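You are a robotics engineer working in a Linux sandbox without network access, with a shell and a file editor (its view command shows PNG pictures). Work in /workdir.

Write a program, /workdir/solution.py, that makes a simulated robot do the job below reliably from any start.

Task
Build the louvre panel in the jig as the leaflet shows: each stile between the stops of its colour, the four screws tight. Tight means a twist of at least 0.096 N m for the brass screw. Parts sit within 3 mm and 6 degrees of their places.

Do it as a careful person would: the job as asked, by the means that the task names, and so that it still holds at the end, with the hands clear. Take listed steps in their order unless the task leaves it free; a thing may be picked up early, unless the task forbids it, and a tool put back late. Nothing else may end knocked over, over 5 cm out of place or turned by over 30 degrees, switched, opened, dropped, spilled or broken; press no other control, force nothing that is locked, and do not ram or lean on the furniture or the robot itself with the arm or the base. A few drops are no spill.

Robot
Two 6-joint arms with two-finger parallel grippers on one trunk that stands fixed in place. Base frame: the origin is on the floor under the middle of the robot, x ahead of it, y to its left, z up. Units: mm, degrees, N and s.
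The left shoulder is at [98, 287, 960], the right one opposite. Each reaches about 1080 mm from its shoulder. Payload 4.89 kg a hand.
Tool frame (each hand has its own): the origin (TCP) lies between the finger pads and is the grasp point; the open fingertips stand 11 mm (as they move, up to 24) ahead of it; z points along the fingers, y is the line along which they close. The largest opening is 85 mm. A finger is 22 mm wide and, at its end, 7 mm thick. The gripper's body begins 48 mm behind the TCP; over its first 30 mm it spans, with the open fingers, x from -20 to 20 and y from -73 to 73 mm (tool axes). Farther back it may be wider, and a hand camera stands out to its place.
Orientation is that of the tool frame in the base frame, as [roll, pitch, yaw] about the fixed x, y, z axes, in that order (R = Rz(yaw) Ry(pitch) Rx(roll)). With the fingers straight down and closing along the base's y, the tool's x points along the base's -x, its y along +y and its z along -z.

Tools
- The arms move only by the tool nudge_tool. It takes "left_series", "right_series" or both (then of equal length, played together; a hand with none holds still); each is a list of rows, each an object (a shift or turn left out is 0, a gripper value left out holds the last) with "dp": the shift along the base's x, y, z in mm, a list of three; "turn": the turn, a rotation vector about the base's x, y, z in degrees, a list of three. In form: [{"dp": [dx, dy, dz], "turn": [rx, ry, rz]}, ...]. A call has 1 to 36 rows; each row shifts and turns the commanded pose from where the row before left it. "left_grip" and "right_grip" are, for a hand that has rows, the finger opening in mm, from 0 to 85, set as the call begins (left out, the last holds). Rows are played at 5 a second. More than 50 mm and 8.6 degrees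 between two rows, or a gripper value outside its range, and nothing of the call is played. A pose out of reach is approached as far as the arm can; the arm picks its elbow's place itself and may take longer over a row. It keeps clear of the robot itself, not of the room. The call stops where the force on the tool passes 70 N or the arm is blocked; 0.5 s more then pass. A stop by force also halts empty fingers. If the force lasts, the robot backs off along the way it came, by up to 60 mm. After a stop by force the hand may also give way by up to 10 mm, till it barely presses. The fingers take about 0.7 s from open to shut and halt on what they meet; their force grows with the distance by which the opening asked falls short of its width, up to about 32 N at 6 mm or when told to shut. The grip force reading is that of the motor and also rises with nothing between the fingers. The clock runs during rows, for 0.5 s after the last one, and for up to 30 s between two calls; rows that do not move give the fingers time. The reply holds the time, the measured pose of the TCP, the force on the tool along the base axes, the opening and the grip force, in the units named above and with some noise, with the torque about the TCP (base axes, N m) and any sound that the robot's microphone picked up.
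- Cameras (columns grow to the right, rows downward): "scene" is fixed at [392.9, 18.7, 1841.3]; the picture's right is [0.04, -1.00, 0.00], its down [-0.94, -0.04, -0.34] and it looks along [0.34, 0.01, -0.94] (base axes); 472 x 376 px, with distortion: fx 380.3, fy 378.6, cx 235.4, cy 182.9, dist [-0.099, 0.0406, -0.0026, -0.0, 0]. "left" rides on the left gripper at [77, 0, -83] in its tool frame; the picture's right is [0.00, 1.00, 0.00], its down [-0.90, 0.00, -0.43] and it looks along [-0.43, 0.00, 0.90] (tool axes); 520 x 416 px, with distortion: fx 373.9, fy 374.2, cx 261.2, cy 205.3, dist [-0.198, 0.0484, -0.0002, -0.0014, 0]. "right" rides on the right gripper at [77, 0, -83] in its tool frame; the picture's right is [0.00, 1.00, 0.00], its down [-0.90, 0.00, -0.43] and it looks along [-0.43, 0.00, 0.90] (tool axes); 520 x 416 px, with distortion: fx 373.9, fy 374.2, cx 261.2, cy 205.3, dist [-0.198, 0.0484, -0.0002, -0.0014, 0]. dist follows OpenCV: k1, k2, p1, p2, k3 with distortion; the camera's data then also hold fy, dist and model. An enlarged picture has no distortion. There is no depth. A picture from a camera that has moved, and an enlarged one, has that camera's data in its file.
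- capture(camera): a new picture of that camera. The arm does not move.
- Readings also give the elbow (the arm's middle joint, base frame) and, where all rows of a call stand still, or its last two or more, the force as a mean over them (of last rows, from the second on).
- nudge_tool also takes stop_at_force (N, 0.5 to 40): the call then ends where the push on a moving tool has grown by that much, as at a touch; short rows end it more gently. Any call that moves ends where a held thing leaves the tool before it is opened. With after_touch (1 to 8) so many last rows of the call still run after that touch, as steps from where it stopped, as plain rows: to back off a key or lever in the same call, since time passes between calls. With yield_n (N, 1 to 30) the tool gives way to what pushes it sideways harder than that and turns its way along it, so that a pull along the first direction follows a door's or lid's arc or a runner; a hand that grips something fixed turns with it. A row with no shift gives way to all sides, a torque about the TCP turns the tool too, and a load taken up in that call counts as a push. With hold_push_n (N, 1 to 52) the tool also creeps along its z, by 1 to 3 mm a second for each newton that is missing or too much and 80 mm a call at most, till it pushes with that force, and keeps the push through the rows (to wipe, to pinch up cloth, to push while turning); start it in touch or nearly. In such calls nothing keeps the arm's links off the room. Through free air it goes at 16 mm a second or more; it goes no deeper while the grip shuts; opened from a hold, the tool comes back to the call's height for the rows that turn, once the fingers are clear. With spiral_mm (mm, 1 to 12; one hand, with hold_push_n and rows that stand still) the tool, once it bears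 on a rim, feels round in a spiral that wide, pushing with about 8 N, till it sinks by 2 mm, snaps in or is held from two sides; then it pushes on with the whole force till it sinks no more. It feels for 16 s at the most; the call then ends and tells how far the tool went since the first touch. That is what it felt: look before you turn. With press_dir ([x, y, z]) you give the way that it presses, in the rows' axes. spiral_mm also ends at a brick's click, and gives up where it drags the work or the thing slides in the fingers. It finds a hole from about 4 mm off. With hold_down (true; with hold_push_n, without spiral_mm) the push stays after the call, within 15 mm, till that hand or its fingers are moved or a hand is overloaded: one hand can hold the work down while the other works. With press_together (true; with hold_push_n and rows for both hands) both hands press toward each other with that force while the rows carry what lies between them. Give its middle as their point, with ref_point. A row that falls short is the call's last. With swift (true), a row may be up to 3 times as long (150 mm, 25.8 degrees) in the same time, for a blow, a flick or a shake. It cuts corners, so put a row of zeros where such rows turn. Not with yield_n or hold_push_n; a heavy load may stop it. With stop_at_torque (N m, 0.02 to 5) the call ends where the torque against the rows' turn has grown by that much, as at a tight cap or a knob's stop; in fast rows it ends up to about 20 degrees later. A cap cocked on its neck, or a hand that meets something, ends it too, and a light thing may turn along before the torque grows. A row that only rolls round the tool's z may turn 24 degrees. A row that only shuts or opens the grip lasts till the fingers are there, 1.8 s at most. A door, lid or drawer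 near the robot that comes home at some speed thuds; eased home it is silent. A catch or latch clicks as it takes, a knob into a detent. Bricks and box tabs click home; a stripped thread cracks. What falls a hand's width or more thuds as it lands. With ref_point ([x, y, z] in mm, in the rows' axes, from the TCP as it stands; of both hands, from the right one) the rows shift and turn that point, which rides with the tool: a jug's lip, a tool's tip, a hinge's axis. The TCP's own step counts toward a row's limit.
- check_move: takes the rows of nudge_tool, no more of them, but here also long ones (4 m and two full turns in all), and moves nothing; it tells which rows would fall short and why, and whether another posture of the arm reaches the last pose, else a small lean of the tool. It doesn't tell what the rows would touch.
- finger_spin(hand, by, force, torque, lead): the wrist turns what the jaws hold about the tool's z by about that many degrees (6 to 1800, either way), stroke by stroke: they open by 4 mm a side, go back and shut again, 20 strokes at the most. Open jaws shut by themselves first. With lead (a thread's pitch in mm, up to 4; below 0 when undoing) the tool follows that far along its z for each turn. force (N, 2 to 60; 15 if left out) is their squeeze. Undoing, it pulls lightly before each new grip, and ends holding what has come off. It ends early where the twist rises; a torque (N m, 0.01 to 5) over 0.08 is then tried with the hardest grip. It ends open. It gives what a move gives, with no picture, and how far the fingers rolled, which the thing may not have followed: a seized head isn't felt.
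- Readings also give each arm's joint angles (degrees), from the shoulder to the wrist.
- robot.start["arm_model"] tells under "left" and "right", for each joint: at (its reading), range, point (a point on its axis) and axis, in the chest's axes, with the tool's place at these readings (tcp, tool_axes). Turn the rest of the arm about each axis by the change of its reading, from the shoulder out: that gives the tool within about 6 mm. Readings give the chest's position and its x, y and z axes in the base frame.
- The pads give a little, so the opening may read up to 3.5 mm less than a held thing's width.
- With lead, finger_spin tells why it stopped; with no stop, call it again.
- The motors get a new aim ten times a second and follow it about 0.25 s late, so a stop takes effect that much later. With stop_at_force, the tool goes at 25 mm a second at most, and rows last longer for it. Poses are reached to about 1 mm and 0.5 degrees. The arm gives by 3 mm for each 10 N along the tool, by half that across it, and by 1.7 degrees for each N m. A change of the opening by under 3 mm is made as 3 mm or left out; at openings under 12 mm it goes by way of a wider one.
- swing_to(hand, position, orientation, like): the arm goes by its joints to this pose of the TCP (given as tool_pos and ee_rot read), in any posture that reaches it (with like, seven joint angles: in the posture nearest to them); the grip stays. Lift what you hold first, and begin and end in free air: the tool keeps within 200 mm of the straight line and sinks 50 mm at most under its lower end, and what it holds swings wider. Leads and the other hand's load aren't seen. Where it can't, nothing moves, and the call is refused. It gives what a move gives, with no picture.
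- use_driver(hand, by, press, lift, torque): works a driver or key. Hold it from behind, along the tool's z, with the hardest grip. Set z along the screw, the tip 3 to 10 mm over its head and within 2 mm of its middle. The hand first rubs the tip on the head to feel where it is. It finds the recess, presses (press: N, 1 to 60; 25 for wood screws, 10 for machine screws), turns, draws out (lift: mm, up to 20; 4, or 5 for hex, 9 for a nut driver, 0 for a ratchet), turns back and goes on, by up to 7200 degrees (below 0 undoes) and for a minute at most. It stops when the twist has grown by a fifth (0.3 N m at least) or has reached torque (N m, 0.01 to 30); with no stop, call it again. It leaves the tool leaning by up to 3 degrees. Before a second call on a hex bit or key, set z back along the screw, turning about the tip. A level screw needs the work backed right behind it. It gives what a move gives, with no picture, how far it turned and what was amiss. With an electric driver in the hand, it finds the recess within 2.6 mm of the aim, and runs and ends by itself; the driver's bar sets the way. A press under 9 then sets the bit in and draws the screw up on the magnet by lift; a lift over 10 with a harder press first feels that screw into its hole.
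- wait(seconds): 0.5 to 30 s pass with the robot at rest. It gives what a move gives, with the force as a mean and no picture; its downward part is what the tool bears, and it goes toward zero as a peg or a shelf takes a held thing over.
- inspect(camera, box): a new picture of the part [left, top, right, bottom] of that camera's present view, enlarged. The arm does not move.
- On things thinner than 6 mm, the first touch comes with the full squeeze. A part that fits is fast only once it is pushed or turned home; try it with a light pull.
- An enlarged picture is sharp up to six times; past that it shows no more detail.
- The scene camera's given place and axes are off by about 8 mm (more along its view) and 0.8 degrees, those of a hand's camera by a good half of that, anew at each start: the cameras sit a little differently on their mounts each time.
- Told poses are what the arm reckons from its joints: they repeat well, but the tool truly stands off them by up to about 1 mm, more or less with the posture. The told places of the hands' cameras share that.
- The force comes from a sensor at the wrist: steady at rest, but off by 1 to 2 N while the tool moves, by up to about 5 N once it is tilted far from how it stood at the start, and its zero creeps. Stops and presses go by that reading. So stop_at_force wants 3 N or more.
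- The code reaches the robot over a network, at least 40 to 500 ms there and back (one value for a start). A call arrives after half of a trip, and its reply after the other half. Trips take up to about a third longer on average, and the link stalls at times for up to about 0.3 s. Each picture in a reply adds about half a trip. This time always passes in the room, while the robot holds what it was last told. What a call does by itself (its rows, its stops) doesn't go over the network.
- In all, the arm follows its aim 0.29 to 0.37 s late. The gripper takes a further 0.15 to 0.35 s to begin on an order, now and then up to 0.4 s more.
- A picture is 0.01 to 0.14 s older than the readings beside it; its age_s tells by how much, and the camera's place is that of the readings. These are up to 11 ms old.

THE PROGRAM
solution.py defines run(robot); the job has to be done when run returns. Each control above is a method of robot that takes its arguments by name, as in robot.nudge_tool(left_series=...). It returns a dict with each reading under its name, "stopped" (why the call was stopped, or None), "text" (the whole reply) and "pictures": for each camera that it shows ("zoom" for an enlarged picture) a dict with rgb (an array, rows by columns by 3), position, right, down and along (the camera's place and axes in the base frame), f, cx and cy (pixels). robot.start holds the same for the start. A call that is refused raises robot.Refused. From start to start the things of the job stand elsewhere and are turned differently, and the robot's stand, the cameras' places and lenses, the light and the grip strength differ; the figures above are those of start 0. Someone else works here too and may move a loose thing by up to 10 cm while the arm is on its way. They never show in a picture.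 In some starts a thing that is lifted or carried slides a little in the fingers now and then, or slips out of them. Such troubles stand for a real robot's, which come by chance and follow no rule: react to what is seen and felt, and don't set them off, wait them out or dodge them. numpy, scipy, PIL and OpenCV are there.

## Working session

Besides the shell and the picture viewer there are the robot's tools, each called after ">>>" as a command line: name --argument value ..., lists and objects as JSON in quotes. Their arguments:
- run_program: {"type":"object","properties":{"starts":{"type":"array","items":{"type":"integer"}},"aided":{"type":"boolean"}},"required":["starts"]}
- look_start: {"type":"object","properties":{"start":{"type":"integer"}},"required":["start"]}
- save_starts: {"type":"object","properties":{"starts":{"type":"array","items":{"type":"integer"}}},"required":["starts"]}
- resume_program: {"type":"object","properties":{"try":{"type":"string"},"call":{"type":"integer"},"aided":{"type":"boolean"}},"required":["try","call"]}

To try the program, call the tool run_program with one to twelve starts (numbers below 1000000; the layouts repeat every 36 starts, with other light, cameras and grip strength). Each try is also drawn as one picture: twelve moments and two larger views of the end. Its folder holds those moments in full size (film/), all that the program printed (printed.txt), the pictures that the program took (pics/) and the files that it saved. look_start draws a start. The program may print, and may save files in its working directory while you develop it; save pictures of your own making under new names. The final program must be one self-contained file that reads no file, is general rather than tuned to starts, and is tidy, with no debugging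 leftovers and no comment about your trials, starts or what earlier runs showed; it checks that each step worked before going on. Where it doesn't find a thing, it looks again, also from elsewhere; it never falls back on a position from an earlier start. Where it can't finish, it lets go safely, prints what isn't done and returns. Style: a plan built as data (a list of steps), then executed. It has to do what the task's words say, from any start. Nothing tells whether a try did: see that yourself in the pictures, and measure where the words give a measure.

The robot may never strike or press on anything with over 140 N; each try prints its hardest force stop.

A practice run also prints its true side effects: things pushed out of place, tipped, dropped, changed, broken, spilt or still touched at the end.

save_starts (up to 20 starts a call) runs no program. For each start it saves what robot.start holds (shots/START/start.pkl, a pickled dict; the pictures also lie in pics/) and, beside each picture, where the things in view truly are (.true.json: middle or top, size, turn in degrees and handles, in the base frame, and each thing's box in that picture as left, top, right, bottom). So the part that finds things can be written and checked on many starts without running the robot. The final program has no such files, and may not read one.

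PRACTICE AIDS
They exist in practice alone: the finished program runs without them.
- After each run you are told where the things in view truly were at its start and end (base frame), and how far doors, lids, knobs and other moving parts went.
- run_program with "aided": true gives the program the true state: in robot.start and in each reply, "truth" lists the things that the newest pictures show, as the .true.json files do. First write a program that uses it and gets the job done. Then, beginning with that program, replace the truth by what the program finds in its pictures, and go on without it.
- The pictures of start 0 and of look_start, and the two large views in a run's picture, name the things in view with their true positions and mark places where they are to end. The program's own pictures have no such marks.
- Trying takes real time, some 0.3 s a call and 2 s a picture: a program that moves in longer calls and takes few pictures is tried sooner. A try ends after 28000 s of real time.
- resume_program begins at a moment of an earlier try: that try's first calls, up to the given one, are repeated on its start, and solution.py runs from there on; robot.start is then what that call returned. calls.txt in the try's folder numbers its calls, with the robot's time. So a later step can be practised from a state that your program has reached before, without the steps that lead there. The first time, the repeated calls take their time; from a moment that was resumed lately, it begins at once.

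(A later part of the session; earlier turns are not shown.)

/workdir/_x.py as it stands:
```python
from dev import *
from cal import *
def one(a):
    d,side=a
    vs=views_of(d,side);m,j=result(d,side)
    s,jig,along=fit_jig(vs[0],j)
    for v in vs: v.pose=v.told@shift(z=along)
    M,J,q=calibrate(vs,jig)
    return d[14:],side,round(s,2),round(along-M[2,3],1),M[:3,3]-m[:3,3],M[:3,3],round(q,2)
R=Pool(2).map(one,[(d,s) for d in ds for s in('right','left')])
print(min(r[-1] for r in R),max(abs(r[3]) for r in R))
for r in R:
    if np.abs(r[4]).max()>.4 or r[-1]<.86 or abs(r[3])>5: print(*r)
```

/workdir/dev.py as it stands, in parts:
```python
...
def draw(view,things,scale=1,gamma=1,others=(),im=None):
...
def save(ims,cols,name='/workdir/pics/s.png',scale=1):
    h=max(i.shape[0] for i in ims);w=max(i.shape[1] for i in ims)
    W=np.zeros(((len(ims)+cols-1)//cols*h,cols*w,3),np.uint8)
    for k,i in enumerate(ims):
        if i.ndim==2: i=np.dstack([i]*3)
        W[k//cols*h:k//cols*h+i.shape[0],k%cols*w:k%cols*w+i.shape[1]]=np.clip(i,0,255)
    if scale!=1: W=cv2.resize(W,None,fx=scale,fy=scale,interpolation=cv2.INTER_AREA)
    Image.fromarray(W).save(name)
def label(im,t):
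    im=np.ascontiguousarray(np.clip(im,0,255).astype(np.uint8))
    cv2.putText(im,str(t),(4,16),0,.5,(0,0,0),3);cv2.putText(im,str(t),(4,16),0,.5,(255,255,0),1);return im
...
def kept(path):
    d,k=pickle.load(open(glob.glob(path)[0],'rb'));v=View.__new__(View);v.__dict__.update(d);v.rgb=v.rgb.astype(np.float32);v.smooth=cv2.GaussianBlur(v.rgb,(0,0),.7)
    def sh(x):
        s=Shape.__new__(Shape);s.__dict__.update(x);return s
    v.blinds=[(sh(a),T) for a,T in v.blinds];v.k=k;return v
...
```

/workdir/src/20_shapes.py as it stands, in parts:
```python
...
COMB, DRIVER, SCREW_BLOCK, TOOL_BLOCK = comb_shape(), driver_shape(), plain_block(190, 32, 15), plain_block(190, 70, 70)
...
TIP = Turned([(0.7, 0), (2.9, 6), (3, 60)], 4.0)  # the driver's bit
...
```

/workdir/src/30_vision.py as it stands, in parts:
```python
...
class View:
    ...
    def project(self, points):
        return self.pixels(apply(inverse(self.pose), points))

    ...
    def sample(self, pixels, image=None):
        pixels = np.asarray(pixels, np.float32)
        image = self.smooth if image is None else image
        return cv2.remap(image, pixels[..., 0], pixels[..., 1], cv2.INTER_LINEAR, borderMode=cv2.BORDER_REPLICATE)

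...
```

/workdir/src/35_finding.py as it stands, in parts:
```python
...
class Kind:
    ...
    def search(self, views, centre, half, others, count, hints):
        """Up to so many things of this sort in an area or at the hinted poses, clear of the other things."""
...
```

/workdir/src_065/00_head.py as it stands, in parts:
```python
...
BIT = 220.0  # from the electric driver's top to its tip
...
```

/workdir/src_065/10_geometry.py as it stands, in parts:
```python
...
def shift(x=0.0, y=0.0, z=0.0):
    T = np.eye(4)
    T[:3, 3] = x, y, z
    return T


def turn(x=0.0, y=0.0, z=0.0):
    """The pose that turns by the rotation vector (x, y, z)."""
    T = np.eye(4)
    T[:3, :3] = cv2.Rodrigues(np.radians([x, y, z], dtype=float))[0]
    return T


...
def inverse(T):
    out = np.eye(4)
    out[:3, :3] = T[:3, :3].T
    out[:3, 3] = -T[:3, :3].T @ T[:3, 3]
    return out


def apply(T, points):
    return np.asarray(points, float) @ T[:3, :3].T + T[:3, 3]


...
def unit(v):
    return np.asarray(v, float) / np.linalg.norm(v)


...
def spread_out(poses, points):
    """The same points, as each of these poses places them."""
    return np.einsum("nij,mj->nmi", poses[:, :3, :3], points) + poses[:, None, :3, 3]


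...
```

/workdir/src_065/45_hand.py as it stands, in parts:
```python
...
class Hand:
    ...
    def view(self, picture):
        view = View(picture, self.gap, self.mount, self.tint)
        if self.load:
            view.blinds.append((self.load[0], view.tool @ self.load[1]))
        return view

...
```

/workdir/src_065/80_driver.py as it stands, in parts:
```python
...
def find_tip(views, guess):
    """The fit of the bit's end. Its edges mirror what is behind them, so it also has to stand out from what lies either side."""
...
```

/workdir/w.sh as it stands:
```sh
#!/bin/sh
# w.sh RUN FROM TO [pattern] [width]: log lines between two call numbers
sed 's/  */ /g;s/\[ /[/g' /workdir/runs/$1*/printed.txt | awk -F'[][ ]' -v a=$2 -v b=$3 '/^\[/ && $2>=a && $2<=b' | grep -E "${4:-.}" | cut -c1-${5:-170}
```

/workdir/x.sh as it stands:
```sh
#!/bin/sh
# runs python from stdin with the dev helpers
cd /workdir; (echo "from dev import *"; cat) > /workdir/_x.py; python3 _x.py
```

```bash
cd /workdir; ls runs/065_start1010 | grep -E 'v07[4-9]|v08[0-2]' | tr '\n' ' '; grep -E '^\[(776|777|780|781|782|783|784|785|786|787|788|789)\]' runs/065_start1010/replies.txt | cut -c1-330; grep -n -A8 "^def kept" dev.py
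```

```text
v0744_sight_93.pkl v0744_sight_94.pkl v0765_load_driver_95.pkl v0774_sight_96.pkl v0774_sight_97.pkl v0796_load_driver_98.pkl v0803_load_driver_99.pkl v0811_sight_100.pkl v0811_sight_101.pkl v0818_load_driver_102.pkl v0827_sight_103.pkl v0827_sight_104.pkl [776] {'left_series': 15, 'stop_at_force': 4.0} | clock: 1522.9 ; left_tool_pos: [872.8, 75.2, 1007.1] ; left_ee_rot: [-179.8, 45.8, 156.8] ; left_ft_force: [2.2, -0.9, -0.8] ; left_torque: [0.19, 0.53, 0.1] ; left_finger_gap: 42.0 ; left_gripper_force: 39.5 ; left_joint angles: [12.0, 40.6, 0.0, 76.4, 162.2, 81.8, -7.9] ; left_
[777] {'left_series': 15, 'hold_push_n': 13, 'press_dir': [0, 0, -1]} | clock: 1526.8 ; left_tool_pos: [872.7, 76.2, 993.5] ; left_ee_rot: [179.4, 46.3, 156.3] ; left_ft_force: [3.4, 0.5, 7.4] ; left_mean force: [1.31, -0.18, 4.9] ; left_torque: [0.46, 0.35, 0.13] ; left_finger_gap: 42.0 ; left_gripper_force: 39.2 ; left_joint a
[780] {'right_series': 3, 'right_grip': 0.0} | clock: 1537.7 ; left_tool_pos: [872.1, 75.8, 993.3] ; left_ee_rot: [179.3, 46.7, 156.3] ; left_ft_force: [2.1, -0.1, 16.1] ; left_mean force: [2.64, 0.04, 15.45] ; left_torque: [0.41, 0.37, 0.24] ; left_finger_gap: 42.0 ; left_gripper_force: 39.6 ; left_joint angles: [12.0, 41.5, 0.
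[781] {'right_series': 7, 'right_grip': 0.0} | clock: 1541.0 ; left_tool_pos: [872.5, 75.8, 993.3] ; left_ee_rot: [179.4, 46.4, 156.3] ; left_ft_force: [5.6, -1.8, 13.3] ; left_torque: [0.69, 0.85, 0.18] ; left_finger_gap: 42.0 ; left_gripper_force: 39.9 ; left_joint angles: [12.0, 41.6, 0.0, 77.4, 164.9, 82.1, -8.1] ; left_elbo
[782] {'right_series': 4, 'stop_at_force': 5.0} | clock: 1542.7 ; left_tool_pos: [872.5, 75.7, 993.2] ; left_ee_rot: [179.6, 46.1, 156.4] ; left_ft_force: [1.8, -1.1, 16.2] ; left_torque: [0.43, 0.51, 0.26] ; left_finger_gap: 42.0 ; left_gripper_force: 39.9 ; left_joint angles: [12.0, 41.5, 0.0, 77.2, 164.3, 82.1, -8.1] ; left_e
[783] {'right_series': 9, 'stop_at_force': 4.0} | clock: 1545.2 ; left_tool_pos: [873.0, 75.6, 993.1] ; left_ee_rot: [179.5, 47.2, 156.3] ; left_ft_force: [2.5, -0.7, 3.1] ; left_torque: [0.13, 0.5, 0.05] ; left_finger_gap: 42.0 ; left_gripper_force: 39.9 ; left_joint angles: [12.0, 41.6, 0.0, 77.8, 166.1, 81.9, -8.0] ; left_elb
[784] {'right_series': 1} | clock: 1546.4 ; left_tool_pos: [872.9, 75.8, 993.1] ; left_ee_rot: [179.6, 47.2, 156.4] ; left_ft_force: [2.7, -0.9, 2.5] ; left_torque: [0.1, 0.48, 0.04] ; left_finger_gap: 42.0 ; left_gripper_force: 39.3 ; left_joint angles: [12.0, 41.6, 0.0, 77.8, 166.2, 81.9, -8.0] ; left_elbow: [335.0, 355.2, 127
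[786] {'left_series': 7} | clock: 1550.0 ; left_tool_pos: [873.3, 75.7, 1006.0] ; left_ee_rot: [179.6, 47.1, 156.3] ; left_ft_force: [1.8, -1.3, -0.2] ; left_torque: [0.21, 0.54, 0.13] ; left_finger_gap: 42.0 ; left_gripper_force: 39.5 ; left_joint angles: [12.0, 40.8, 0.0, 77.0, 164.4, 81.9, -8.0] ; left_elbow: [329.9, 355.1, 1
[787] {'left_series': 2} | clock: 1551.3 ; left_tool_pos: [873.0, 76.1, 1024.4] ; left_ee_rot: [179.6, 47.1, 156.4] ; left_ft_force: [1.6, -1.0, -1.0] ; left_torque: [0.13, 0.41, 0.12] ; left_finger_gap: 42.0 ; left_gripper_force: 39.2 ; left_joint angles: [11.9, 39.6, 0.0, 76.2, 162.3, 81.9, -8.0] ; left_elbow: [324.0, 356.9, 1
[788] {'right_series': 2} | clock: 1552.6 ; left_tool_pos: [873.2, 75.8, 1024.2] ; left_ee_rot: [179.6, 47.1, 156.4] ; left_ft_force: [1.4, -0.9, -1.1] ; left_torque: [0.13, 0.41, 0.13] ; left_finger_gap: 42.0 ; left_gripper_force: 39.4 ; left_joint angles: [12.0, 39.6, 0.0, 76.1, 162.3, 81.9, -8.0] ; left_elbow: [324.0, 356.9, 
[789] {'right_series': 17, 'right_grip': 85.0} | clock: 1557.1 ; left_tool_pos: [873.1, 75.7, 1024.2] ; left_ee_rot: [179.6, 47.1, 156.3] ; left_ft_force: [1.4, -1.1, -0.6] ; left_torque: [0.17, 0.45, 0.14] ; left_finger_gap: 42.0 ; left_gripper_force: 39.9 ; left_joint angles: [12.0, 39.6, 0.0, 76.1, 162.3, 81.9, -8.0] ; left_e
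78:def kept(path):
79-    d,k=pickle.load(open(glob.glob(path)[0],'rb'));v=View.__new__(View);v.__dict__.update(d);v.rgb=v.rgb.astype(np.float32);v.smooth=cv2.GaussianBlur(v.rgb,(0,0),.7)
80-    def sh(x):
81-        s=Shape.__new__(Shape);s.__dict__.update(x);return s
82-    v.blinds=[(sh(a),T) for a,T in v.blinds];v.k=k;return v
83-def note(*a): print(*a)
84-def keep(*a,**k): pass
85-def pic(path):
86-    path=glob.glob(path)[0];j=json.load(open(path[:-4]+'.json'));j['rgb']=np.array(Image.open(path).convert('RGB'));return j
```

```bash
cd /workdir && grep -E '^\[776\]' runs/065_start1010/replies.txt | grep -o 'stopped.*\|Stopped.*' | cut -c1-200; ./x.sh <<'E'
d='runs/065_start1010/';ims=[]
for n in('0774','0811'):
    vs=[kept(f) for f in sorted(glob.glob(d+'v%s_sight*'%n))]
    g=vs[0].k['T']@shift(z=-BIT);f=find_tip(vs,g)
    for v in vs:
        im=draw(v,[(TIP,f.pose)],2.5);c=(v.project(g[:3,3])*2.5).astype(int)
        ims.append(label(im[max(0,c[1]-330):c[1]+150,c[0]-190:c[0]+190],n))
for n in('0765','0796'):
    v=kept(d+'v%s_load*'%n);ims.append(label(draw(v,[(DRIVER,v.k['T'])],1)[:,70:450],n))
save(ims,4)
E
```

```text
stopped in row 9 (left hand): the force on the tool changed by as much as was asked; the commanded pose now lies on the row's line, as far along as the tool got
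```

View /workdir/pics/s.png

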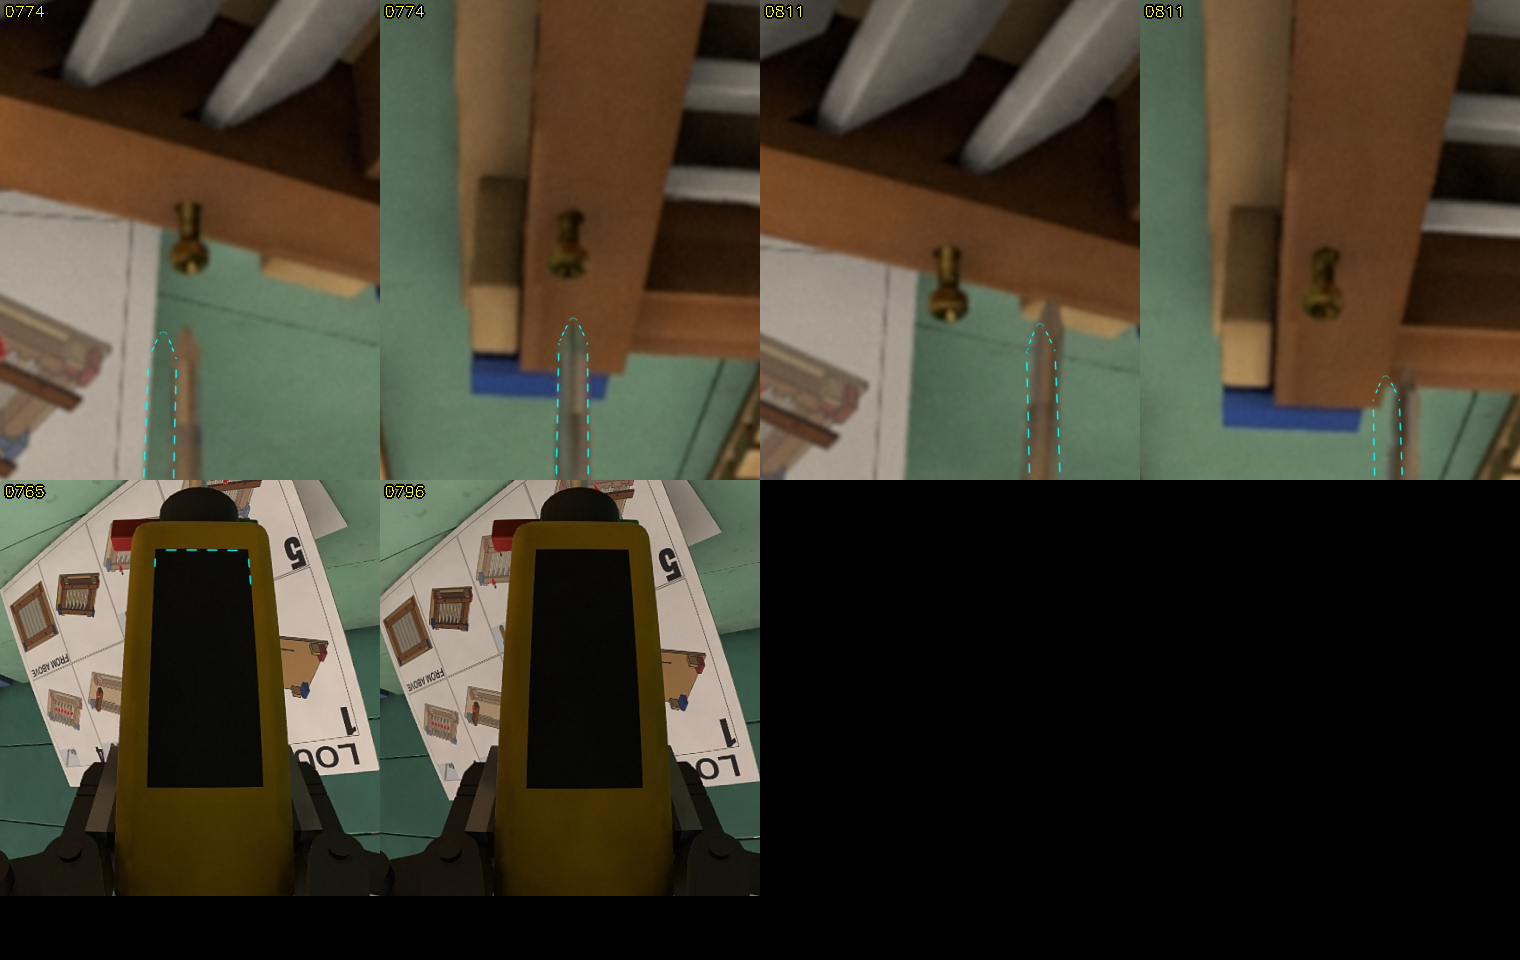

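```bash
cd /workdir && ./w.sh 065_start1011 1020 1112 'load|sight|drive|SUNK|TROUBLE|STOP' 150; grep -E '^\[(750|751|752|753|754)\]' runs/065_start1010/replies.txt | sed -E 's/left_ee_rot[^;]*;//' | cut -c1-200
```

```text
[1030 2006] load 42.00 1.00 1.00 [-6.7 4.31 2.53 0.94 0.72 0.08]
[1038 2022] sight 0.75 [-4.38 6.57 1.11] [0.27 0.36 0.67 0.52 0.39 0. ] 0.84 [0.22 -0.1 -0.86]
[1042 2031] SUNK screw 3 False 790.11
[1053 2051] TROUBLE tighten screw 3 the screw has not been driven home None None
[1059 2058] load 42.00 0.59 0.50 [-0.75 0.07 2.24 -3.61 -5.29 -0.31]
[1067 2076] sight 0.51 [16.99 -7.36 2.61] [0.31 0.4 0.57 0.68 0.55 0. ] 0.87 [0.08 0.15 8.16]
[1073 2087] drive 13 [1.82 -1.13 6.89] [0.24 -0.59 -0.01] [0.38 -0.15 -3.95 -0.27 -0.69 -0.11] 42.00
[1074 2091] drive 13 [1.58 -1.27 8.87] [0.3 -0.67 0.26] [0.08 -0.05 -5.75 -0.29 -1.19 0.35] 42.00
[1074 2091] SUNK screw 3 True 792.93
[1086 2114] TROUBLE tighten screw 3 the screw has not been driven home None None
[1092 2122] load 42.00 1.00 1.00 [-1.16 1.11 -2.62 1.15 1.92 -0.16]
[1100 2139] sight 0.71 [-7.87 -0.56 -2.56] [0.26 0.31 0.54 0.48 0.39 0. ] 0.61 [-0.06 0.13 -5.22]
[1104 2150] drive 13 [-0.57 -0.76 9.3 ] [0.09 -0.01 0.11] [-1.25 0.38 -2.56 -0.19 -0.36 0.27] 42.00
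[1105 2154] drive 13 [-0.82 -1.71 9.82] [-0.03 -0.1 0.39] [-0.95 0.58 -2.56 -0.31 -0.4 0.4 ] 42.00
[1105 2154] SUNK screw 3 True 789.54
[750] {'left_series': 15, 'hold_push_n': 13, 'press_dir': [0, 0, -1]} | clock: 1469.5 ; left_tool_pos: [873.2, -69.9, 994.3] ;  left_ft_force: [1.5, -0.5, 9.0] ; left_mean force: [1.97, -0.96, 9.19] ;
[751] {'right_series': 3, 'right_grip': 0.0} | clock: 1472.1 ; left_tool_pos: [873.1, -70.0, 994.3] ;  left_ft_force: [1.7, -1.1, 9.0] ; left_mean force: [1.59, -0.83, 9.02] ; left_torque: [0.24, 0.55
[752] {'right_series': 10, 'right_grip': 0.0} | clock: 1476.4 ; left_tool_pos: [873.1, -69.6, 994.3] ;  left_ft_force: [1.9, -1.1, 9.1] ; left_torque: [0.16, 0.53, 0.61] ; left_finger_gap: 42.0 ; left
[753] {'right_series': 4, 'stop_at_force': 5.0} | clock: 1478.1 ; left_tool_pos: [873.1, -69.6, 994.3] ;  left_ft_force: [1.8, -1.3, 9.3] ; left_torque: [0.16, 0.54, 0.62] ; left_finger_gap: 42.0 ; le
[754] {'right_series': 9, 'stop_at_force': 4.0} | clock: 1480.5 ; left_tool_pos: [872.9, -69.4, 994.4] ;  left_ft_force: [2.0, -1.2, 3.5] ; left_torque: [0.2, 0.48, 0.23] ; left_finger_gap: 42.0 ; lef
```

```bash
cd /workdir && cat > tips.py <<'E'
from dev import *
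from multiprocessing import Pool
def cases():
    out=[]
    for d in sorted(glob.glob('/workdir/runs/0[56]*')):
        ns=sorted({os.path.basename(f)[:5] for f in glob.glob(d+'/v*_sight_*')})
        for n in ns:
            fs=sorted(glob.glob(d+'/'+n+'_sight_*'),key=lambda f:int(f.split('_')[-1][:-4]))
            if len(fs)==2: out.append((d[14:]+'/'+n,fs))
    return out
def load(fs):
    vs=[kept(f) for f in fs];return vs,vs[0].k['T']@shift(z=-BIT)
def swung(guess,x,y):
    return guess@shift(x,y)@turn(*np.degrees([y/196,-x/196,0]))
def contrast(view,poses,zs=range(6,61,2)):
    across=np.cross(poses[:,:3,2],poses[:,:3,3]-view.pose[:3,3]);across/=np.linalg.norm(across,axis=1,keepdims=True)
    spots=spread_out(poses,np.array([(0,0,z) for z in zs],float))[:,:,None]+across[:,None,None]*np.array([-4.3,-1.8,0,1.8,4.3])[:,None]
    c=view.sample(view.project(spots).reshape(len(poses),-1,2)).reshape(len(poses),-1,5,3)
    return np.sqrt(np.linalg.norm(c[:,:,1:4,None]-c[:,:,None,::4],axis=4).min(3)).mean((1,2))
G=np.array([*itertools.product(np.arange(-28,28.1,1),repeat=2)])
S=np.array([swung(np.eye(4),*g) for g in G])
E
./x.sh <<'E'
from tips import *
def one(c):
    vs,g=load(c[1]);old=(inverse(g)@find_tip(vs,g).pose)[:3,3]
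    cs=np.array([contrast(v,g@S) for v in vs]);s=cs.prod(0);k=s.argmax();far=np.linalg.norm(G-G[k],axis=1)>4.5;j=np.where(far,s,0).argmax()
    return c[0],old.round(1),G[k],cs[:,k],round(s[j]/s[k],2),G[j]
C=cases();print(len(C));R=Pool(2).map(one,C);pickle.dump(R,open('/tmp/tips.pkl','wb'))
print(np.percentile([r[4] for r in R],[10,50,90,100]),np.percentile([r[3].min() for r in R],[0,10,50]))
for r in R:
    if np.linalg.norm(r[1][:2]-r[2])>1.6 or r[4]>.85: print(*r)
E
```

```text
275
[0.68 0.8  0.92 1.  ] [5.4  6.19 6.99]
053_start146/v0786 [ 1.5 -0.2  0.1] [ 1. -1.] [7.13 6.47] 0.9 [ 5. -7.]
053_start146/v0814 [ 0.8  0.6 -0. ] [ 0. -1.] [8.5  7.12] 0.95 [-7.  6.]
053_start148/v0678 [ 2.1  1.  -0.3] [2. 1.] [10.59  6.43] 0.95 [6. 8.]
053_start148/v0734 [1.6 0.5 0.1] [ 0. -3.] [8.44 6.95] 0.89 [2. 2.]
053_start149/v0966 [ 1.  -1.2  0.7] [ 0. -3.] [8.47 8.15] 0.83 [2. 2.]
053_start151/v1077 [-0.5  1.  -0.8] [-3.  2.] [8.49 6.92] 0.9 [2. 0.]
053_start152/v0729 [-0.8 -4.2 -0.4] [-1. -4.] [6.57 6.62] 0.89 [22.  8.]
053_start153/v0932 [-2.2  0.1  0. ] [-2.  0.] [6.94 5.99] 0.94 [ -2. -24.]
053_start154/v0796 [-0.  -0.7 -0.4] [1. 2.] [8.24 7.  ] 0.88 [-2. -3.]
053_start157/v0769 [-0.6 -3.7 -1.6] [-2. -5.] [8.13 6.13] 0.95 [20.  6.]
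053_start157/v0826 [-0.3 -4.7 -0.9] [-1. -6.] [7.31 6.23] 0.89 [-6. -1.]
053_start157/v0856 [-0.4 -4.8 -0.6] [-2. -3.] [7.08 6.3 ] 0.88 [ 1. -8.]
053_start158/v0673 [-2.8 -0.2  0.1] [-3.  0.] [7.57 6.4 ] 0.86 [  6. -20.]
053_start159/v0849 [2.2 0.6 0.1] [3. 2.] [10.99  7.13] 0.76 [15. 22.]
053_start159/v0876 [2.1 0.9 0.1] [2. 1.] [7.46 6.76] 0.91 [8. 8.]
053_start159/v0905 [2. 1. 0.] [2. 0.] [9.9 7.6] 0.86 [3. 5.]
054_start151/v0922 [-1.6 -0.3  0.9] [-3. -3.] [10.86  8.4 ] 0.91 [-1.  2.]
055_start153/v0738 [0.1 0.2 1.3] [0. 1.] [7.38 6.53] 0.89 [11. 20.]
055_start153/v0794 [1.3 1.6 0.4] [ 0. -1.] [7.49 7.09] 0.86 [2. 4.]
057_start198/v0790 [-0.7  1.   0.5] [-1.  1.] [10.24  7.35] 0.89 [12. 21.]
057_start203/v0731 [-0.9 -0.2  0.3] [-1.  0.] [8.98 6.11] 0.86 [11. 18.]
057_start203/v0816 [8.5 0.9 0.2] [10.  0.] [8.86 7.8 ] 0.76 [ 5. -6.]
057_start204/v0757 [-0.1 -0.  -0.5] [-1.  0.] [11.61  7.02] 0.93 [19. -6.]
057_start204/v0811 [0.1 0.7 1.7] [-2. -1.] [8.37 7.32] 0.85 [1. 3.]
057_start204/v0840 [ 0.3 -0.6  1.3] [0. 0.] [7.71 7.87] 0.86 [-3. -5.]
057_start206/v0849 [ 0.4  0.5 -0.7] [1. 2.] [6.9  8.31] 0.87 [ 5. 11.]
057_start206/v0911 [0.8 0.7 1.4] [ 0. -1.] [7.16 6.18] 0.9 [-25.  23.]
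057_start208/v0743 [ 0.5 -0.2 -0.5] [1. 0.] [9.77 6.24] 0.91 [13. 21.]
057_start208/v0799 [-1.4  0.5 -0.7] [-2.  0.] [8.67 6.46] 0.88 [-10.   6.]
057_start208/v0829 [-1.4 -1.2  0.7] [-1.  1.] [7.74 6.72] 0.88 [-3. -4.]
057_start209/v1036 [ 0.9 -0.6  1.7] [ 0. -2.] [8.01 7.93] 0.87 [-5.  3.]
057_start210/v0674 [-2.  -0.3  0.2] [-2. -1.] [7.16 6.69] 0.91 [ 10. -23.]
057_start210/v0729 [ 0.3 -1.2 -1. ] [-2.  0.] [7.99 7.89] 0.88 [3. 5.]
057_start211/v0798 [ 0.4  1.  -0.7] [0. 1.] [8.35 6.99] 0.9 [-6.  4.]
057_start211/v0829 [ 1.  -0.2  0.3] [-1. -3.] [7.39 6.68] 1.0 [0. 4.]
057_start215/v0854 [-0.5  0.2  1.2] [-1.  0.] [7.32 7.52] 0.96 [ 9. 16.]
057_start215/v0908 [-1.6  0.2 -0. ] [-2.  1.] [9.22 7.49] 0.9 [-5. -5.]
061_start300/v1072 [ 0.9 -0.3  0.2] [1. 0.] [11.45  6.64] 0.91 [-10. -18.]
061_start300/v1167 [-0.  -1.3 -0.4] [ 0. -2.] [8.57 7.05] 0.92 [3. 5.]
061_start301/v0985 [-0.6 -0.3 -1.2] [-1.  0.] [8.66 6.31] 0.86 [ 6. -6.]
061_start302/v0762 [-0.1  0.2 -0.7] [-1. -2.] [8.97 6.81] 0.86 [1. 3.]
061_start303/v0826 [ 1.6 -0.1  0.1] [2. 1.] [10.75  6.35] 0.93 [16. 22.]
061_start303/v0858 [0.6 0.1 0.9] [1. 0.] [7.99 6.38] 0.95 [7. 7.]
061_start303/v0920 [1.  0.1 0.7] [ 0. -2.] [9.18 6.83] 0.91 [2. 3.]
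061_start303/v0948 [0.1 0.1 1. ] [2. 2.] [8.85 6.16] 0.96 [-1. -2.]
061_start304/v0687 [0.3 0.7 0.8] [0. 1.] [10.68  6.58] 0.88 [-12. -15.]
061_start305/v1200 [ 0.5 -1.4  0.2] [2. 1.] [9.55 7.35] 0.86 [ 0. -4.]
061_start306/v0713 [-1.2  1.2 -0.5] [-1.  1.] [9.68 7.02] 0.86 [-16. -21.]
061_start310/v0848 [-0.2  0.7  0.2] [-1.  1.] [9.87 6.76] 0.94 [-24.  13.]
061_start310/v0878 [ 0.7 -0.9  0.4] [ 1. -1.] [10.37  6.24] 0.87 [-27.  17.]
061_start310/v0935 [-0.5  0.4  0.6] [-2.  1.] [10.76  6.56] 0.85 [-26.  17.]
061_start310/v1018 [-0.1  0.2  0.8] [-1.  0.] [10.41  6.75] 0.87 [-26.  17.]
063_start301/v0870 [0.5 8.7 0.7] [ 1. 10.] [12.13  6.34] 0.96 [-4. 13.]
063_start301/v0926 [0.6 0.4 0.5] [ 3. -1.] [10.01  7.74] 0.85 [-1.  2.]
063_start305/v1120 [ 0.9 -1.1  1.1] [ 0. -4.] [9.42 7.65] 0.87 [3. 1.]
063_start307/v1123 [ 0.3 -0.   0.3] [-1. -1.] [8.39 7.33] 0.79 [ 3. -5.]
063_start309/v0843 [-0.4  1.5 -0.3] [-1.  2.] [9.91 6.44] 0.96 [3. 8.]
063_start309/v0872 [-2.   0.8  0.4] [-1.  4.] [8.15 5.82] 0.85 [-3. -1.]
063_start309/v0901 [-0.   1.5 -0.3] [0. 2.] [10.49  6.49] 0.92 [-3. -4.]
063_start309/v0928 [-2.5 -0.4  0.9] [-3.  0.] [7.89 7.07] 0.93 [ 0. -4.]
063_start310/v0944 [-3.8  1.   1.9] [ 25. -13.] [10.1   6.92] 0.96 [-1.  0.]
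063_start310/v0975 [ 1.5 -6.5 -0.4] [ 2. -7.] [9.52 6.86] 0.89 [ 22. -17.]
063_start310/v1002 [-1.3  0.3 -0.1] [-1.  0.] [10.66  6.56] 0.88 [ 24. -16.]
063_start313/v0861 [ 1.8  0.9 -0.5] [-1.  3.] [8.58 6.91] 0.87 [3. 0.]
063_start314/v0910 [-0.5  1.1 -0.9] [0. 1.] [6.93 6.31] 0.92 [ 19. -10.]
063_start314/v0936 [ 2.2  1.2 -0.5] [1. 3.] [10.31  5.93] 0.72 [5. 0.]
063_start314/v0962 [-0.8  1.6 -0. ] [-2.  3.] [7.46 7.66] 0.88 [-5. -1.]
063_start314/v0988 [-0.1  2.7  0.2] [1. 4.] [9.29 7.03] 0.76 [5. 1.]
063_start315/v0857 [ 1.5 -0.2 -1.9] [ 5. -2.] [8.56 7.66] 0.88 [0. 1.]
063_start316/v0729 [ 0.2 -0.9  0.6] [0. 0.] [11.76  8.04] 0.86 [15. 23.]
063_start317/v0902 [ 0.6  1.2 -0.3] [0. 3.] [8.28 7.02] 0.81 [-4.  0.]
064_start318/v0712 [0.6 0.  1. ] [1. 0.] [7.19 7.54] 0.92 [12. 19.]
064_start318/v0769 [-0.1 -0.   0.2] [-1. -2.] [8.45 8.11] 0.81 [ 2. -6.]
064_start319/v0759 [0.9 0.3 0.1] [1. 0.] [8.99 6.44] 0.94 [-22.  13.]
064_start320/v0949 [ 0.9 -4.2  1.1] [4. 1.] [8.77 6.8 ] 0.93 [ 1. -5.]
064_start320/v0978 [-10.9   1.5   1.5] [-14.   1.] [8.75 7.69] 0.83 [-13.   6.]
064_start320/v1007 [-2.7  1.5 -1.1] [-2.  4.] [9.54 6.76] 0.98 [-5.  0.]
064_start322/v0869 [2.8 0.9 1.1] [3. 1.] [10.12  6.78] 0.86 [7. 6.]
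064_start323/v0851 [ 0.7 -1.2  1.6] [ 1. -1.] [8.02 7.47] 0.88 [14. 21.]
064_start325/v1005 [-1.5  0.1 -0.2] [-2. -2.] [8.31 6.39] 0.87 [-1.  3.]
064_start326/v0895 [-0.8 -1.3 -0.1] [-2. -3.] [8.6  7.29] 0.78 [-9.  5.]
064_start327/v0842 [ 1.   1.4 -0.5] [-1. -2.] [9.65 7.24] 0.9 [2. 3.]
064_start348/v0741 [-0.1 -1.9 -0.1] [ 2. -3.] [9.83 8.3 ] 0.84 [-5.  0.]
065_start1000/v0813 [-1.8  0.3  1.2] [-4. -1.] [9.71 8.66] 0.83 [-2.  4.]
065_start1000/v0842 [-2.2 -0.  -0.5] [-2.  3.] [9.84 8.12] 0.88 [-4. -2.]
065_start1001/v0793 [-0.  -0.8 -0.6] [-2.  0.] [9.11 7.14] 0.77 [ 3. -2.]
065_start1002/v0760 [ 1.1  0.8 -0.1] [1. 1.] [7.62 6.17] 0.99 [13. 22.]
065_start1002/v0815 [-0.5  0.7  0.6] [-1. -1.] [7.76 7.  ] 0.77 [-4.  4.]
065_start1003/v1007 [ 0.5 -0.  -0.8] [-1.  1.] [8.76 7.81] 0.79 [6. 8.]
065_start1005/v0785 [ 2.4 -0.3 -0.7] [2. 0.] [9.93 7.08] 0.95 [-5.  4.]
065_start1005/v0842 [ 2.1 -1.2 -1.4] [ 3. -2.] [9.27 8.59] 0.9 [-2. -1.]
065_start1006/v1018 [ 1.8 -0.6  0.7] [4. 1.] [9.22 7.02] 0.95 [ 0. -4.]
065_start1007/v0821 [1.4 1.2 0.1] [1. 1.] [6.58 7.29] 0.93 [11. 18.]
065_start1007/v0879 [-1.1 -0.1  0.1] [-2. -2.] [8.67 7.76] 0.75 [0. 3.]
065_start1008/v0820 [-1.4  1.6 -0.7] [-3.  1.] [10.1   8.11] 0.74 [0. 5.]
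065_start1010/v0774 [ 2.8 -5.9  1.8] [ 3. -7.] [5.89 6.66] 0.96 [ 1. -2.]
065_start1010/v0811 [-17.9   7.6   1.8] [-23.   5.] [6.77 6.64] 0.69 [-28.  -1.]
065_start1010/v0827 [-17.5   8.5   1.4] [-24.   4.] [6.66 6.28] 0.68 [-27.   0.]
065_start1010/v0843 [-17.6   7.    1.8] [-22.   5.] [6.96 6.44] 0.72 [-27.  -2.]
065_start1010/v0857 [-18.3   6.7   1.1] [-23.   4.] [6.78 6.48] 0.68 [-27.   0.]
065_start1010/v0871 [-17.    9.6   0.5] [-24.   4.] [6.79 6.06] 0.68 [-28.  -1.]
065_start1010/v0885 [-18.3   6.5   0.1] [-24.   4.] [6.81 6.6 ] 0.67 [-27.   0.]
065_start1011/v0981 [-0.1 -1.1 -0.7] [1. 0.] [12.38  7.65] 0.89 [-12. -19.]
065_start1011/v1038 [-4.4  6.6  1.3] [-9.  1.] [9.71 7.48] 0.96 [-5.  8.]
065_start1011/v1067 [12.9 -3.2 -0.3] [20. -4.] [8.91 8.45] 0.87 [25. -9.]
065_start1011/v1100 [-7.9 -0.6 -2.5] [-9. -1.] [9.37 7.72] 0.87 [-5.  6.]
```

```bash
cd /workdir && cat >> tips.py <<'E'
def strip(v,T,half=14,top=50,step=.25):
    a=unit(np.cross(T[:3,2],T[:3,3]-v.pose[:3,3]))
    p=apply(T,[(0,0,z) for z in np.arange(top,-8,-step)])[:,None]+np.outer(np.arange(-half,half+.01,step),a)
    return v.sample(v.project(p))
E
./x.sh <<'E'
from tips import *
R=pickle.load(open('/tmp/tips.pkl','rb'));C=dict(cases());ims=[]
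names=['065_start1010/v0774','065_start1011/v1038','064_start320/v0949','063_start310/v0944']+[r[0] for r in R[5::27]]
for n in names:
    r=[r for r in R if r[0]==n][0];vs,g=load(C[n])
    for v in vs: ims.append(label(strip(v,g@shift(*r[1]))*1.3,n[9:13]))
save(ims,14)
vs,g=load(C[names[0]]);print(strip(vs[0],g@shift(2.8,-5.9,1.8),8,50,1)[5:40].mean(0).round().T)
E
```

```text
[[169. 177. 176. 176. 167. 128.  92.  86.  86.  87.  89. 104. 119. 117. 101.  88.  85.]
 [158. 165. 165. 165. 160. 134. 110. 107. 108. 104.  93.  93.  98.  93.  81.  80.  93.]
 [146. 153. 153. 153. 147. 117.  90.  86.  86.  85.  75.  71.  70.  65.  57.  61.  74.]]
```

View /workdir/pics/s.png

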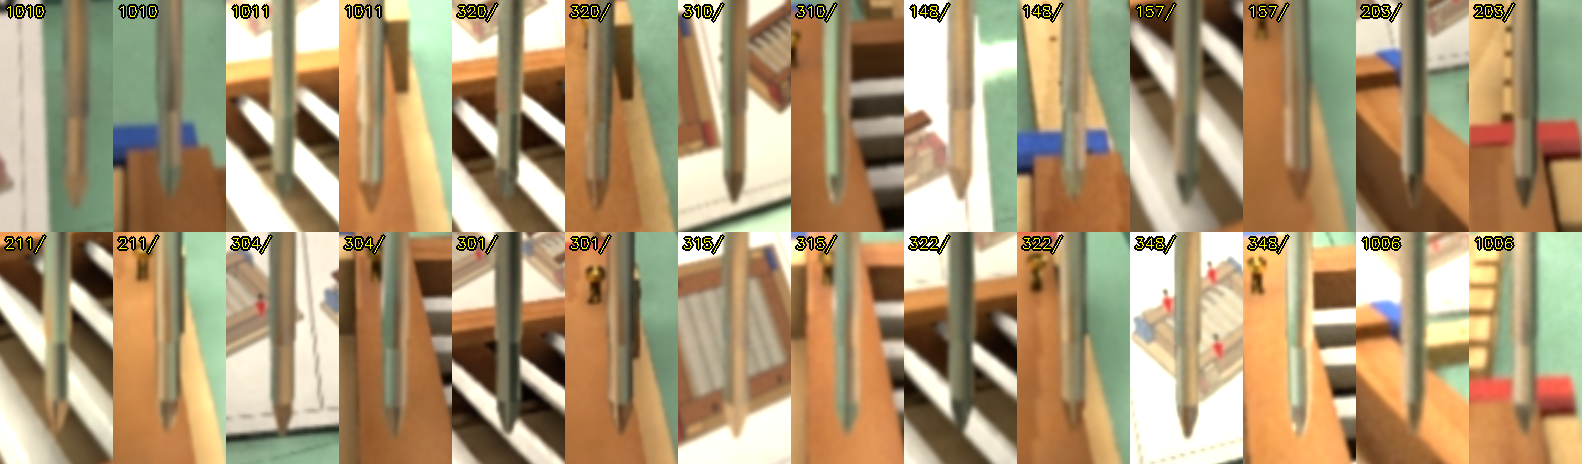

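```bash
cd /workdir && cat >> tips.py <<'E'
import re
def left_pose(name):
    d,n=name.split('/');n=int(n[1:])
    L=[l for l in open('/workdir/runs/'+d+'/replies.txt') if l[0]=='[' and int(l[1:l.index(']')])<n][-1]
    g=lambda k: eval(re.search('left_'+k+r': (\[[^\]]*\])',L).group(1))
    T=shift(*g('tool_pos'));T[:3,:3]=Rotation.from_euler('xyz',g('ee_rot'),degrees=True).as_matrix();return T
E
./x.sh <<'E'
from tips import *
R=pickle.load(open('/tmp/tips.pkl','rb'));C=dict(cases());A=[]
for r in R:
    k=pickle.load(open(C[r[0]][0],'rb'))[1];g=k['T']@shift(z=-BIT);T=left_pose(r[0])
    tip=apply(inverse(T)@g,r[1]);d=g[:3,:3]@r[1];A.append((tip[1],d@T[:3,1],d@np.cross(T[:3,1],(0,0,1))))
    if abs(A[-1][0])>3 or abs(A[-1][1])>3 or abs(A[-1][2])>5: print(r[0],np.round(A[-1],1))
print(np.percentile(np.abs(A),[50,90],axis=0))
E
```

```text
053_start154/v0768 [-3.  -2.3 -0.8]
057_start203/v0816 [-0.4  0.9  8.5]
061_start301/v0955 [-1.1 -0.2  6. ]
063_start301/v0870 [-0.9 -0.5  8.7]
063_start310/v0944 [-2.8 -3.8 -1. ]
063_start310/v0975 [-1.4  1.5  6.5]
064_start320/v0949 [-5.  -4.2  0.9]
064_start320/v0978 [ -1.8   1.5 -10.9]
065_start1005/v0842 [-4.3 -2.1 -1.2]
065_start1010/v0774 [-5.8 -5.9  2.8]
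065_start1010/v0811 [  2.4   7.7 -17.8]
065_start1010/v0827 [  3.7   8.6 -17.4]
065_start1010/v0843 [  1.5   7.1 -17.5]
065_start1010/v0857 [  1.8   7.  -18.2]
065_start1010/v0871 [  4.9   9.9 -16.9]
065_start1010/v0885 [  2.    6.8 -18.2]
065_start1011/v1038 [-6.  -6.6  4.4]
065_start1011/v1067 [ -2.3   3.2 -12.9]
065_start1011/v1100 [1.8 0.6 7.9]
[[0.74 0.7  1.  ]
 [1.89 1.91 2.8 ]]
```

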